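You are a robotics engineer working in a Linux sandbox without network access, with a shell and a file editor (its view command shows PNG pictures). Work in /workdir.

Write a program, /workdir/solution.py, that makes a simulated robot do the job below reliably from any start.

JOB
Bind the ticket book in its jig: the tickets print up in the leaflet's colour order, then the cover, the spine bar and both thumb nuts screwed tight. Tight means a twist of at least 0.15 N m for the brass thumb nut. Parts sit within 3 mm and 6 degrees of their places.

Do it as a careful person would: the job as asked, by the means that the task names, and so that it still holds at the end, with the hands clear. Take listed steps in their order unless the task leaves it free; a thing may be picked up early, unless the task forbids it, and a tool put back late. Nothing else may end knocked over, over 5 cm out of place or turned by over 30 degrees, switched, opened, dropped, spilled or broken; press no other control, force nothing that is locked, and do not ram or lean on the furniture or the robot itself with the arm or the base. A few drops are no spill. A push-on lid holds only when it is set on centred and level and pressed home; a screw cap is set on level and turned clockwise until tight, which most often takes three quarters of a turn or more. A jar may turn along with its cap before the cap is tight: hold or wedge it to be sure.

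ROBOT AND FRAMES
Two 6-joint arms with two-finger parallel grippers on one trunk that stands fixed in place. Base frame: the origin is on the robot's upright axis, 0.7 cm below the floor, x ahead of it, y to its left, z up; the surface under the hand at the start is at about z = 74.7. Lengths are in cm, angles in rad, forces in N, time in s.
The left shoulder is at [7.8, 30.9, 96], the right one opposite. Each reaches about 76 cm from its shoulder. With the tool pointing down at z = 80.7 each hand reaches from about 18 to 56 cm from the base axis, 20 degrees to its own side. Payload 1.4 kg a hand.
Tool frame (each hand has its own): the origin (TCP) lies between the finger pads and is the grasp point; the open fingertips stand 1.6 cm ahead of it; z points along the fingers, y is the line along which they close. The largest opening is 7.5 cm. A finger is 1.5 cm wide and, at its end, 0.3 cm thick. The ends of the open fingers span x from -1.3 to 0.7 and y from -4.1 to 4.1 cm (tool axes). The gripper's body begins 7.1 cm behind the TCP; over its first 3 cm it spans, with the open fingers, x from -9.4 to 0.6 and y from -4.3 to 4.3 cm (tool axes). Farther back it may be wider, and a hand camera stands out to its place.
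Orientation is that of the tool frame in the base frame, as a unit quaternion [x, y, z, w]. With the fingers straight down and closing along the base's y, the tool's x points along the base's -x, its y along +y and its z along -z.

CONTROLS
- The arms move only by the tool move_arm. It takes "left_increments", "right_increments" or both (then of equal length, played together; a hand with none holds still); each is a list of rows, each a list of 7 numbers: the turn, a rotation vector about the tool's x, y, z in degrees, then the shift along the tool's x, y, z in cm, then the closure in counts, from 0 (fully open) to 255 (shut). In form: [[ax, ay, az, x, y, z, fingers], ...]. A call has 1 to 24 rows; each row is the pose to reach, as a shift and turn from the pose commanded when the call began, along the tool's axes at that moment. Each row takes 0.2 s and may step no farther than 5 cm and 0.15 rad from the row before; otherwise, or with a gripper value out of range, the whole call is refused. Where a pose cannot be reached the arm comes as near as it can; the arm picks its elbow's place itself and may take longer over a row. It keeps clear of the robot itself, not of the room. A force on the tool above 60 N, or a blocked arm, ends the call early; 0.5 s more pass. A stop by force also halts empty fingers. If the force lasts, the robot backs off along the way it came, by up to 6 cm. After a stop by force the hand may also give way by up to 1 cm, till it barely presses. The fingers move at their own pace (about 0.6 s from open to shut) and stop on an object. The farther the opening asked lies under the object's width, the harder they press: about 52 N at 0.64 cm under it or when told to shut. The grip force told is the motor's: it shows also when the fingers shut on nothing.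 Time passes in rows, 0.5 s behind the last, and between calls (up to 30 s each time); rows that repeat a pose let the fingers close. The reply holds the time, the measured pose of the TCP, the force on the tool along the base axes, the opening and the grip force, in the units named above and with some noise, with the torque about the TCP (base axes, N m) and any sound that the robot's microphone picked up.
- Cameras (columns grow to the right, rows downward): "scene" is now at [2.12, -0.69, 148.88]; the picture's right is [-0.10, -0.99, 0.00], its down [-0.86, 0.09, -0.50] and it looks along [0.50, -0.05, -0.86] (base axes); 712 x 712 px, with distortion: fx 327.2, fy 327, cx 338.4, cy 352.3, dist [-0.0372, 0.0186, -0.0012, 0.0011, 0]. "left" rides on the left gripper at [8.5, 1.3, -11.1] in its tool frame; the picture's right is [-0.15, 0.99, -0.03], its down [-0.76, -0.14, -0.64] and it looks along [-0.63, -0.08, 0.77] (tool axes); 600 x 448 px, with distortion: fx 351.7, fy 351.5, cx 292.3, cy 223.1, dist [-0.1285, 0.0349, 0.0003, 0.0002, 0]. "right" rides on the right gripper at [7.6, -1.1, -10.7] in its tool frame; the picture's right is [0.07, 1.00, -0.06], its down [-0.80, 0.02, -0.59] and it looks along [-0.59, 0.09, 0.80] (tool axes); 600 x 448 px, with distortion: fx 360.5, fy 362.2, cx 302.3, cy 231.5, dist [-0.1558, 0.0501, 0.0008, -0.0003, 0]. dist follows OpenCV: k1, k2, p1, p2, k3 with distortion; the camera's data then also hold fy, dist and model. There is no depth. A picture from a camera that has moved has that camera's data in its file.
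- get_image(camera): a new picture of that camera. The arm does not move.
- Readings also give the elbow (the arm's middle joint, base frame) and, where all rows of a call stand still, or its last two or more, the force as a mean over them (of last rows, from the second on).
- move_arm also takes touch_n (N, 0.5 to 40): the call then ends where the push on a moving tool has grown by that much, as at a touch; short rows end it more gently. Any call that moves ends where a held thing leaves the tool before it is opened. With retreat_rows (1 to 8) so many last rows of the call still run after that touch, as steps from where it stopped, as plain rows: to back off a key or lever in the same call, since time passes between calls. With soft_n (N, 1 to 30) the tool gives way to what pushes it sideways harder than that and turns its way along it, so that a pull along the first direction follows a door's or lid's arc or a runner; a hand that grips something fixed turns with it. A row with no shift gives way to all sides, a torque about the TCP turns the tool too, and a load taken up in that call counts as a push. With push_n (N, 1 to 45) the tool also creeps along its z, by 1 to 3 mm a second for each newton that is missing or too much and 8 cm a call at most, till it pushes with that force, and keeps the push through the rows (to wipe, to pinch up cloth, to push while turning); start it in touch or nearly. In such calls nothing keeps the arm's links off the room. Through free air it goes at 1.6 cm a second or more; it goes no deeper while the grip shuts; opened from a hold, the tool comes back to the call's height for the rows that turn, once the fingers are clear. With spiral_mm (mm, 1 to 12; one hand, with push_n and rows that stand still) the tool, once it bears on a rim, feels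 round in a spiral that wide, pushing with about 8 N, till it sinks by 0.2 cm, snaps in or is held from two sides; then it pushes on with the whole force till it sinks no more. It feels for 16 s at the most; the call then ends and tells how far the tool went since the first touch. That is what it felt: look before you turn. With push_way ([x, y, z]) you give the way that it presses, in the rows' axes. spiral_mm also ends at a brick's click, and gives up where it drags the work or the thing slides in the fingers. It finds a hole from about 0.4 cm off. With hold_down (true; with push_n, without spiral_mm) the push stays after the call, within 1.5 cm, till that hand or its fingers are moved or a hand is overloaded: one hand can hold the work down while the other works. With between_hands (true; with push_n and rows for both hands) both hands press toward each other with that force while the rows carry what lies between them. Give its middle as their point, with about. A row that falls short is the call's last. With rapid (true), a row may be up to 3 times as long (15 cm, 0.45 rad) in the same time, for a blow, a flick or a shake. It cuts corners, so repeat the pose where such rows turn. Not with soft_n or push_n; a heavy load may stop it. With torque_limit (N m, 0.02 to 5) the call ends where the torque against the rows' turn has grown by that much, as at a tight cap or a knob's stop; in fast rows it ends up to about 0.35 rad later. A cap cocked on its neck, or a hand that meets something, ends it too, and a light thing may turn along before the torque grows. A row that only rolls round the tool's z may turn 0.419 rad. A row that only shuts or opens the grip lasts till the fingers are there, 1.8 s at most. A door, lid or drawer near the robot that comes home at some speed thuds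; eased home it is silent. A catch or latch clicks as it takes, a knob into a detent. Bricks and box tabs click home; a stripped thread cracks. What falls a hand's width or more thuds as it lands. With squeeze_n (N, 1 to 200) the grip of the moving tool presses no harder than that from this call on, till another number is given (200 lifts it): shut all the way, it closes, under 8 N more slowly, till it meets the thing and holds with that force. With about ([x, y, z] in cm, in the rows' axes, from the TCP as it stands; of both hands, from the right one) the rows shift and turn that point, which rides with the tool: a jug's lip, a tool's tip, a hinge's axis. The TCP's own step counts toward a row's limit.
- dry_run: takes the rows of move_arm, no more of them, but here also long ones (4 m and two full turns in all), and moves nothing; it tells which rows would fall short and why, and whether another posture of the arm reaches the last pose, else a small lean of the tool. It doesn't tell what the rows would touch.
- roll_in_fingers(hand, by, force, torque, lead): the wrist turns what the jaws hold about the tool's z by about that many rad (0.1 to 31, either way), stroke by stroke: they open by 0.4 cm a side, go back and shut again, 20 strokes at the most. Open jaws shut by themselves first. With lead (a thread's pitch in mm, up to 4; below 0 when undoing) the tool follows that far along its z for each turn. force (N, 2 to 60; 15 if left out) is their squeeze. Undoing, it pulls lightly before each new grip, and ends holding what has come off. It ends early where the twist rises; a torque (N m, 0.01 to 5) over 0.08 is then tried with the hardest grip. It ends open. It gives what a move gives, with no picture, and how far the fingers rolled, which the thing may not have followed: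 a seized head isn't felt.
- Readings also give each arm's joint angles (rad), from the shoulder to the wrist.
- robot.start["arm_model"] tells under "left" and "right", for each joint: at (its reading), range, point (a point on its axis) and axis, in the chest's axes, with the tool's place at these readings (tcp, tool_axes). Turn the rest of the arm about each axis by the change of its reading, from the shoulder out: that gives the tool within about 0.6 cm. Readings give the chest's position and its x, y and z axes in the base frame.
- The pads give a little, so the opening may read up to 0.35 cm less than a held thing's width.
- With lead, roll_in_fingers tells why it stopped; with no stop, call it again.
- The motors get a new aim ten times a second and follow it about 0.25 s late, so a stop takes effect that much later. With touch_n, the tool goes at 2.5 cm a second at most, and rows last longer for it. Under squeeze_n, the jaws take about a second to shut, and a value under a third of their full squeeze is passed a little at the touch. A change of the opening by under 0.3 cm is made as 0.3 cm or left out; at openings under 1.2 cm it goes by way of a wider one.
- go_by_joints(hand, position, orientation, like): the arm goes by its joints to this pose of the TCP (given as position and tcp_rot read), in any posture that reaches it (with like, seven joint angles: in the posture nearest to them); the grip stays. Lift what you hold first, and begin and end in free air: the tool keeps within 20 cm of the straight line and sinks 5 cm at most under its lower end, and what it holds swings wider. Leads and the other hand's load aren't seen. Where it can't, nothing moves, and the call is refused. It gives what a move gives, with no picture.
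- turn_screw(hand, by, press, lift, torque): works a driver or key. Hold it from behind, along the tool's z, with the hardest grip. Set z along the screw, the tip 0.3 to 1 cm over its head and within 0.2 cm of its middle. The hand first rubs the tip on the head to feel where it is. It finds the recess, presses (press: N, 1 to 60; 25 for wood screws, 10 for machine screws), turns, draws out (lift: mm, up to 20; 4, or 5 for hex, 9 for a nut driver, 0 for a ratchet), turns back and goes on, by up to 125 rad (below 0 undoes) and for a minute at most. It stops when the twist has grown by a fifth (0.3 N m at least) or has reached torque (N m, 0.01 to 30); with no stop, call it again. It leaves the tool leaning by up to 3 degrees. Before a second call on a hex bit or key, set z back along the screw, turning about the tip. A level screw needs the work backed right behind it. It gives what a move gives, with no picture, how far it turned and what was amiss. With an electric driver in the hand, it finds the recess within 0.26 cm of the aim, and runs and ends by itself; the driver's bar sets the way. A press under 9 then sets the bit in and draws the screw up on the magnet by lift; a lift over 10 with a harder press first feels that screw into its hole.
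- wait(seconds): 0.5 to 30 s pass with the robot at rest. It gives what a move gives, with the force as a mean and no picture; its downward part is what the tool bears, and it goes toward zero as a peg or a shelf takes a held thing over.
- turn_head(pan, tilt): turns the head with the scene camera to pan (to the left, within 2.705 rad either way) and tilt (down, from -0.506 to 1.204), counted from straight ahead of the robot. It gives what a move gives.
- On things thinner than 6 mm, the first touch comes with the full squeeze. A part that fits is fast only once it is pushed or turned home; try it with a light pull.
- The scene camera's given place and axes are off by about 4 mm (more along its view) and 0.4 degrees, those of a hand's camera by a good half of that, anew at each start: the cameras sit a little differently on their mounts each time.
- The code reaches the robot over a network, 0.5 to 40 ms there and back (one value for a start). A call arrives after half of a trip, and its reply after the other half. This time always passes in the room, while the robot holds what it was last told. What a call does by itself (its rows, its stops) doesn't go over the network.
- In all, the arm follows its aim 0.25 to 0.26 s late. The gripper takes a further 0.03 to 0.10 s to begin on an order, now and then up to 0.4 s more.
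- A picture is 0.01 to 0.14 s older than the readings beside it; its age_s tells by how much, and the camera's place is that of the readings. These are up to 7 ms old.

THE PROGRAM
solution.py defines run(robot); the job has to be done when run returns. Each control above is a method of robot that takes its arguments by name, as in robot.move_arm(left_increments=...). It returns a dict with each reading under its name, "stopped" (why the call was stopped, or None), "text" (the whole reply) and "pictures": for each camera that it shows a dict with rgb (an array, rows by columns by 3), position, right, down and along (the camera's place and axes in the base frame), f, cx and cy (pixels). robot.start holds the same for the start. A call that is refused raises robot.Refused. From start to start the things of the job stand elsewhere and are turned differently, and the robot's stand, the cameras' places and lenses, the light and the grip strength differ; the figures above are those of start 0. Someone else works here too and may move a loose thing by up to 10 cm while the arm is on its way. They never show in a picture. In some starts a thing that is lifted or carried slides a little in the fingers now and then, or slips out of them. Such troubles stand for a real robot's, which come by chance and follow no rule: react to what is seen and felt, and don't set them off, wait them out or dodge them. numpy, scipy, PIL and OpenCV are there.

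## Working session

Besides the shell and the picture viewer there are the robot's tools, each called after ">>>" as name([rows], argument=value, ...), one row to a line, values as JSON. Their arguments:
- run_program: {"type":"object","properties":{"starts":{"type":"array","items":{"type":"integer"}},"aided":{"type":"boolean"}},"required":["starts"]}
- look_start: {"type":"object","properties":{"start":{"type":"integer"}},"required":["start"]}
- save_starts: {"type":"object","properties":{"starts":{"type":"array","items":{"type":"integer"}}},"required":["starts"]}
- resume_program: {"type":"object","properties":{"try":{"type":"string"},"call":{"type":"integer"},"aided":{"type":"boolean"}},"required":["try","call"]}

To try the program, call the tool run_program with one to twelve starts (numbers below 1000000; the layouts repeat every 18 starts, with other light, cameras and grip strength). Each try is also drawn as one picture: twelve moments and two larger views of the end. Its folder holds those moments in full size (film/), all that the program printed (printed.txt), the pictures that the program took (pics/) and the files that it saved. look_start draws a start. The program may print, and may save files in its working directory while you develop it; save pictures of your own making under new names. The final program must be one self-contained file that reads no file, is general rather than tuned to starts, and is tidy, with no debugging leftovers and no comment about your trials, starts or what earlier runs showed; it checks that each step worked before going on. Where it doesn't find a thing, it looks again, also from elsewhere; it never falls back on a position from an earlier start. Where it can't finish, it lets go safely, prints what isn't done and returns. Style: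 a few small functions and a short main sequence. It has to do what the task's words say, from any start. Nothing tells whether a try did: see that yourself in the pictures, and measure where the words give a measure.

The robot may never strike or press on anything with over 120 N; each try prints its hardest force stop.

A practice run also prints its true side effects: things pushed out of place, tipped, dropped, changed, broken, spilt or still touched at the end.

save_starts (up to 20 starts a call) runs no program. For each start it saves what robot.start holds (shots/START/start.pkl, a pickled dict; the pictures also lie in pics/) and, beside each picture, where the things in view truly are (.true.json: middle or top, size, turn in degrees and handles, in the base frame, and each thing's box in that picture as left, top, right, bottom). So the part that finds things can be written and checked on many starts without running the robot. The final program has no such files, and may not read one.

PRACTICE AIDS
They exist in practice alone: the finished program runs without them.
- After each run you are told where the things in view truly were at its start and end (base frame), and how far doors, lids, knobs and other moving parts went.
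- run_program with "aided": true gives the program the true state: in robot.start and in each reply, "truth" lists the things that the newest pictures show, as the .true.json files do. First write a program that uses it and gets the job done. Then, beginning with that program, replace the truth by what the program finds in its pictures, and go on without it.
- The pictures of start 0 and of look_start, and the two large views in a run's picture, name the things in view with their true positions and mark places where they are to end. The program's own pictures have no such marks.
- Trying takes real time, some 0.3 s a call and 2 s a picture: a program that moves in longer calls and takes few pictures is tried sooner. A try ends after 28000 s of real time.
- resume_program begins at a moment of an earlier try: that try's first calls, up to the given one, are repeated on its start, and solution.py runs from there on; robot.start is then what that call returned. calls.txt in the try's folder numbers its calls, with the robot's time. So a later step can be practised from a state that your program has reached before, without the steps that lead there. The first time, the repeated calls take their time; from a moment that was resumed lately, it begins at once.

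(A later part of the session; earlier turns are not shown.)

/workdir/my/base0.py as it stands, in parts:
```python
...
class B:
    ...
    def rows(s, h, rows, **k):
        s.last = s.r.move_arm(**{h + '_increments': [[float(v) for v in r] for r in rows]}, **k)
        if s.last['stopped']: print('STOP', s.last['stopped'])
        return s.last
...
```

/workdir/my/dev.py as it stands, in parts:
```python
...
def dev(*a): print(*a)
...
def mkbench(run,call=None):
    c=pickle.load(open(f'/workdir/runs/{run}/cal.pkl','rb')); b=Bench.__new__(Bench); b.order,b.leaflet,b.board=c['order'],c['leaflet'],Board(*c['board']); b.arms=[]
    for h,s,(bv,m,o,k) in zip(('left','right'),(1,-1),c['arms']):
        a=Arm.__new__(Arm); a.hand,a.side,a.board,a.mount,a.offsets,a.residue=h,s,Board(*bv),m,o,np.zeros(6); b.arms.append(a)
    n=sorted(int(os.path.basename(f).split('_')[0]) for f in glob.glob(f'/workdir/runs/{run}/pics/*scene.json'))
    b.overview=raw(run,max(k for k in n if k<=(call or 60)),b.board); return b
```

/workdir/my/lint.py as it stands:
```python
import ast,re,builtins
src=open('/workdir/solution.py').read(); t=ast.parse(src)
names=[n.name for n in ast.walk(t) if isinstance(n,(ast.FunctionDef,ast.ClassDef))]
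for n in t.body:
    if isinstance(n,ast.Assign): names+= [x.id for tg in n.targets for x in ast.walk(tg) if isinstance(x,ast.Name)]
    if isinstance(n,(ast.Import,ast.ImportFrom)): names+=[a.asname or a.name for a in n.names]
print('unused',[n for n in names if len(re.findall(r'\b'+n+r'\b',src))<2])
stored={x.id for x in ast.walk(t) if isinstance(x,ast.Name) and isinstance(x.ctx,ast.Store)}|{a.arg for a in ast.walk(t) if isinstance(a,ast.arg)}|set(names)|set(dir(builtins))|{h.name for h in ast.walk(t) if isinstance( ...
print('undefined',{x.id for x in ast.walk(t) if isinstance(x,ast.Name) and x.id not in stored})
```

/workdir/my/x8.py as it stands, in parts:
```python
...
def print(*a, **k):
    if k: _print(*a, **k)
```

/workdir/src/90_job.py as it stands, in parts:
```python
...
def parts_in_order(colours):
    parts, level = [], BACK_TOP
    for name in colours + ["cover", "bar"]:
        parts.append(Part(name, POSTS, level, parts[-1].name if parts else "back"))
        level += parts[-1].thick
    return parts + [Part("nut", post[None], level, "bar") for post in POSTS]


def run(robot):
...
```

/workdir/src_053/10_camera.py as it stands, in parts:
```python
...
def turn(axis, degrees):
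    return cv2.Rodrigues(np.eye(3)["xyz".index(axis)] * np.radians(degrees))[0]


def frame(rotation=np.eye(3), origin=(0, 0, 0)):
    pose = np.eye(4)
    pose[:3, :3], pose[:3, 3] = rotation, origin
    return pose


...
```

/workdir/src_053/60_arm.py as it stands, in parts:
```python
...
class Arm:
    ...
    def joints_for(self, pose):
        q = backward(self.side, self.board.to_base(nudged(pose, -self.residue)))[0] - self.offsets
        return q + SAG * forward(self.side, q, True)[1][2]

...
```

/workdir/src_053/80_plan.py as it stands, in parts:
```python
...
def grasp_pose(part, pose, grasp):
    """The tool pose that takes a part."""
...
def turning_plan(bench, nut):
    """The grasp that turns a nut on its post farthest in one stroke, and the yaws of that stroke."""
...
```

```bash
cd /workdir; cat > my/t62.py <<'E'
from dev import *
import re
seen=set(); rows=[]
for d in sorted(glob.glob('/workdir/runs/0[23]*_start*'),reverse=True):
    s=int(d.split('start')[1]); run=d.split('/')[-1]
    if s in seen or not os.path.exists(d+'/dev.txt') or not os.path.exists(d+'/cal.pkl') or int(run[:3])<30: continue
    T=open(d+'/dev.txt').read().split('== STEP')
    if len(T)<12 or T[-1].count('turned')<8: continue
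    seen.add(s); b=mkbench(run)
    for k in (0,1):
        z=np.array([[float(x) for x in m] for m in re.findall(r'turned \((\S+) (\S+) (\S+) yaw \S+ tilt (\S+)\)',T[10+k])])
        z=z[np.sign(z[:,1])==2*k-1][1:9]
        nut=parts_in_order(b.order)[9+k]; g,y=turning_plan(b,nut)
        q=g.arm.joints_for(grasp_pose(nut,frame(turn("z",y[-1]),nut.home[:3,3]),g))
        rows.append((np.median(z[:,2])-4.6,z[:,2].max()-4.6,s,s%18,g.arm.hand[0],g.lean,len(y),q[2],q[3],np.median(z[:,3])))
rows.sort()
for r in rows[:3]+rows[3:-14:4]+rows[-14:]: print('rise med %.2f max %.2f s%d L%d %s lean %d n %d elbow %.2f pitch %.2f tilt %.1f'%r)
E
python3 my/t62.py; grep turned runs/050_start74/dev.txt | cut -c1-70 | head -4; sed -n '/^def backward/,$p' src/30_kin.py
```

```text
rise med -0.12 max -0.11 s19 L1 r lean 0 n 23 elbow -0.20 pitch -0.57 tilt 0.2
rise med -0.11 max -0.08 s36 L0 r lean 0 n 23 elbow -0.15 pitch -0.67 tilt 0.2
rise med -0.10 max -0.06 s36 L0 r lean 0 n 23 elbow -0.40 pitch -0.56 tilt 0.3
rise med -0.07 max -0.03 s37 L1 r lean 0 n 23 elbow -0.20 pitch -0.57 tilt 0.2
rise med -0.04 max 0.01 s41 L5 r lean 0 n 23 elbow -0.49 pitch -0.51 tilt 0.1
rise med -0.02 max 0.01 s23 L5 r lean 0 n 23 elbow -0.21 pitch -0.64 tilt 0.1
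rise med -0.00 max 0.04 s38 L2 l lean -12 n 23 elbow -0.71 pitch -0.42 tilt 0.8
rise med 0.00 max 0.03 s33 L15 l lean -12 n 23 elbow -0.54 pitch -0.59 tilt 0.7
rise med 0.02 max 0.40 s47 L11 r lean -34 n 19 elbow -0.91 pitch -0.51 tilt 0.8
rise med 0.04 max 0.15 s47 L11 r lean -24 n 23 elbow -0.91 pitch -0.33 tilt 0.6
rise med 0.04 max 0.23 s42 L6 l lean -44 n 19 elbow -0.92 pitch -0.58 tilt 0.5
rise med 0.06 max 0.14 s42 L6 l lean -24 n 21 elbow -0.90 pitch -0.41 tilt 0.5
rise med 0.06 max 0.14 s34 L16 r lean -12 n 23 elbow -0.64 pitch -0.43 tilt 0.5
rise med 0.07 max 0.14 s13 L13 r lean -24 n 23 elbow -0.89 pitch -0.37 tilt 0.8
rise med 0.08 max 0.27 s34 L16 r lean -24 n 21 elbow -0.85 pitch -0.38 tilt 0.5
rise med 0.09 max 0.22 s35 L17 l lean -12 n 23 elbow -0.91 pitch -0.29 tilt 0.9
rise med 0.09 max 0.23 s17 L17 l lean -12 n 23 elbow -0.91 pitch -0.29 tilt 0.8
rise med 0.10 max 0.60 s53 L17 l lean -12 n 23 elbow -0.91 pitch -0.29 tilt 0.9
rise med 0.11 max 0.41 s33 L15 l lean -24 n 23 elbow -0.87 pitch -0.43 tilt 0.3
rise med 0.13 max 0.15 s13 L13 r lean -12 n 23 elbow -0.46 pitch -0.57 tilt 0.9
rise med 0.22 max 0.26 s20 L2 l lean -24 n 21 elbow -0.89 pitch -0.40 tilt 0.6
rise med 0.43 max 0.63 s41 L5 r lean 0 n 23 elbow -0.21 pitch -0.64 tilt 0.2
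rise med 0.60 max 0.62 s20 L2 l lean -12 n 23 elbow -0.70 pitch -0.43 tilt 0.3
[24]   turned (6.69 -3.59 4.63 yaw 169.6 tilt 0.5) 1.53 [-1.5, -0.5, 0
[39]   turned (6.69 -3.49 4.54 yaw 170.0 tilt 0.7) 1.61 [-2.1, 1.4, 0.
[54]   turned (6.83 -3.38 4.57 yaw 169.9 tilt 0.8) 1.61 [5.4, -2.9, 0.
[66]   turned (6.77 -3.46 4.71 yaw 169.9 tilt 0.7) 1.51 [-10.8, 3.8, -
def backward(side, pose):
    """Joint angles for a tool pose, and how many cm of reach are left there."""
    rotation = pose[:3, :3] @ DOWN
    wrist = pose[:3, 3] - rotation @ ARM_LINKS[5] - ARM_BASE * [1, side, 1]
    swing = np.arctan2(wrist[1], wrist[0])
    rest = cv2.Rodrigues(np.array([0, 0, -swing]))[0] @ rotation
    pitch, yaw, roll = np.arctan2(rest[0, 2], rest[2, 2]), -np.arcsin(rest[1, 2]), np.arctan2(*rest[1, :2])
    out = np.hypot(*wrist[:2]) - ARM_LINKS[0, 0] - ARM_LINKS[3, 2] * np.sin(pitch)
    up = wrist[2] - ARM_LINKS[3, 2] * np.cos(pitch)
    upper, fore, span = ARM_LINKS[1, 2], np.linalg.norm(ARM_LINKS[2]), np.hypot(out, up)
    bend = np.arccos(np.clip((span ** 2 - upper ** 2 - fore ** 2) / (2 * upper * fore), -1, 1))
    shoulder = np.arctan2(out, up) - np.arctan2(fore * np.sin(bend), upper + fore * np.cos(bend))
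    elbow = bend - np.arctan2(ARM_LINKS[2, 0], ARM_LINKS[2, 2])
    return np.array([swing, shoulder, elbow, pitch - shoulder - elbow, yaw, roll]), upper + fore - span


def read_joints(reply, hand, side):
    """The joint readings, sharpened by the finer readings of the tool's pose."""
    told = reply[hand + "_joint angles"]
    q = (np.delete(told, 2) - np.array([0, 0, 1, 1, 1, 0]) * np.pi / 2) * [-side, 1, 1, 1, side, side]
    pose, jacobian = forward(side, q, True)
    read = frame(Rot.from_quat(reply[hand + "_tcp_rot"]).as_matrix(), reply[hand + "_position"])
    weight = np.array([0.06, 0.06, 0.06, 0.8, 0.8, 0.8])
    system = np.r_[jacobian * weight[:, None], np.eye(6)]
    return q + np.linalg.lstsq(system, np.r_[twist_between(pose, read) * weight, np.zeros(6)], rcond=None)[0]
```

```bash
cd /workdir && cmp solution.py my/final_053.py && echo same && wc -l solution.py && python3 my/lint.py; python3 -c "import ast;ast.parse(open('/workdir/solution.py').read());print('parses')"; grep -n -E "open\(|pickle|np\.load|imread|imwrite|truth|\.save\(" solution.py | head
```

```text
same
1826 solution.py
unused []
undefined set()
parses
```

```bash
cd /workdir && ls src && sed -n '/^def screw(/,/^def [a-z_]*(.*$/p' solution.py | head -120; tail -90 solution.py
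```

```text
00_const.py
10_camera.py
20_grid.py
30_kin.py
40_board.py
50_parts.py
55_find.py
60_arm.py
70_bench.py
80_plan.py
90_job.py
def screw(bench, nut, twist=0.0):
    """Turns a nut on its post, stroke by stroke, till a slow turn shows that it is tight.

    Where the pads keep slipping round a stiff nut, the twist that counts as proof is lowered toward STIFF."""
    grasp, yaws = turning_plan(bench, nut)
    arm, top, turned, proof = grasp.arm, nut.home[:3, 3] + [0, 0, 0.05], 0, TIGHT
    tools = [grasp_pose(nut, frame(turn("z", yaw), top), grasp) for yaw in yaws]
    bench.take(arm)
    arm.grip(AROUND_NUT)
    arm.travel(shifted(tools[0], z=2))
    while turned < 360 * MOST_TURNS:
        close_in(arm, nut, tools[0])
        slow = twist > STIFF
        try:
            arm.grip(0, HARD_SQUEEZE)
            if not pinches(arm, nut):
                raise Trouble("the nut isn't on its post")
            hold = Hold(arm, nut, inverse(arm.tool()) @ frame(turn("z", yaw_of(arm.tool()) - grasp.way), top))
            twist = feel_twist(hold, proof) if slow else turn_nut(hold, yaws[1:], torque_limit=TIGHT)
            arm.play([arm.q])
        finally:
            arm.grip(AROUND_NUT, HARD_SQUEEZE)
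        if slow and twist > proof:
            return arm.lift()
        if slow and twist > STIFF:
            proof = max(proof - 0.03, STIFF)
        reached = np.argmin([abs(twist_between(arm.tool(), tool)[5]) for tool in tools])
        arm.follow([shifted(tools[reached], z=z) for z in (0.6, 1.2, 1.8)]
                   + [shifted(tool, z=1.8) for tool in tools[reached::-1]])
        turned += max(yaws[0] - yaws[reached], 45)
    raise Trouble("the nut turns without coming tight")


# ---------------------------------------------------------------- the job

def advance(bench, part):
            if not pinches(arm, nut):
                raise Trouble("the nut isn't on its post")
            hold = Hold(arm, nut, inverse(arm.tool()) @ frame(turn("z", yaw_of(arm.tool()) - grasp.way), top))
            twist = feel_twist(hold, proof) if slow else turn_nut(hold, yaws[1:], torque_limit=TIGHT)
            arm.play([arm.q])
        finally:
            arm.grip(AROUND_NUT, HARD_SQUEEZE)
        if slow and twist > proof:
            return arm.lift()
        if slow and twist > STIFF:
            proof = max(proof - 0.03, STIFF)
        reached = np.argmin([abs(twist_between(arm.tool(), tool)[5]) for tool in tools])
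        arm.follow([shifted(tools[reached], z=z) for z in (0.6, 1.2, 1.8)]
                   + [shifted(tool, z=1.8) for tool in tools[reached::-1]])
        turned += max(yaws[0] - yaws[reached], 45)
    raise Trouble("the nut turns without coming tight")


# ---------------------------------------------------------------- the job

def advance(bench, part):
    """Brings a part one move nearer to its place; tells whether it is there now."""
    if part.pose is not None and in_jig(part.pose[:3, 3]):
        if any(seated(scout(bench, part.home[:3, 3], aside), part) for aside in (0, 25, -25)):
            return True
    view = find(bench, part)
    if on_posts(part):
        press_down(bench, min(part.home[2, 3], BAR_TOP))
        return False
    if hemmed_in(part):
        slide_clear(bench, part)
        return False
    part.face_down = part.is_card and not shows_print(view, part.pose)
    move = plan(bench, part, view)
    if move.cost == np.inf:
        if part.kind != "nut" or floor_under(part.pose[:3, 3]) < 0:
            raise Trouble(f"no hand can bring the {part.name} to the posts")
        draw_nearer(bench, part)
        return False
    hold = pick(bench, part, move)
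    if not move.final:
        set_down(bench, move.goal)
        return False
    if part.face_down:
        turn_over(bench, move.grasp)
        return False
    goal = land(bench)
    if part.kind != "nut":
        slide_down(hold, goal)
    let_go(bench)
    return part.kind == "nut" or seated(hold.arm.look(), part)


def fit_on(bench, part):
    """Puts one part on the book, starting again from wherever it lies if a step fails."""
    for _ in range(MOST_MOVES):
        try:
            if advance(bench, part):
                return screw(bench, part) if part.kind == "nut" else None
        except Trouble as trouble:
            print(f"Trying again: {trouble}.")
            if bench.hold:
                put_away(bench)
    raise Trouble(f"the {part.name} can't be fitted")


def parts_in_order(colours):
    parts, level = [], BACK_TOP
    for name in colours + ["cover", "bar"]:
        parts.append(Part(name, POSTS, level, parts[-1].name if parts else "back"))
        level += parts[-1].thick
    return parts + [Part("nut", post[None], level, "bar") for post in POSTS]


def run(robot):
    bench, to_do = Bench(robot), parts_in_order(list(TICKETS))
    try:
        bench.get_ready()
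        to_do = parts_in_order(bench.order)
        first_nut = to_do[-2]
        while to_do:
            fit_on(bench, to_do[0])
            to_do.pop(0)
        screw(bench, first_nut, twist=TIGHT)
    except Trouble as trouble:
        print(f"Stopped: {trouble}. Not done: {', '.join(part.name for part in to_do) or 'the last check'}.")
    with suppress(Trouble):
        if bench.hold:
            put_away(bench)
        bench.take(None)
```

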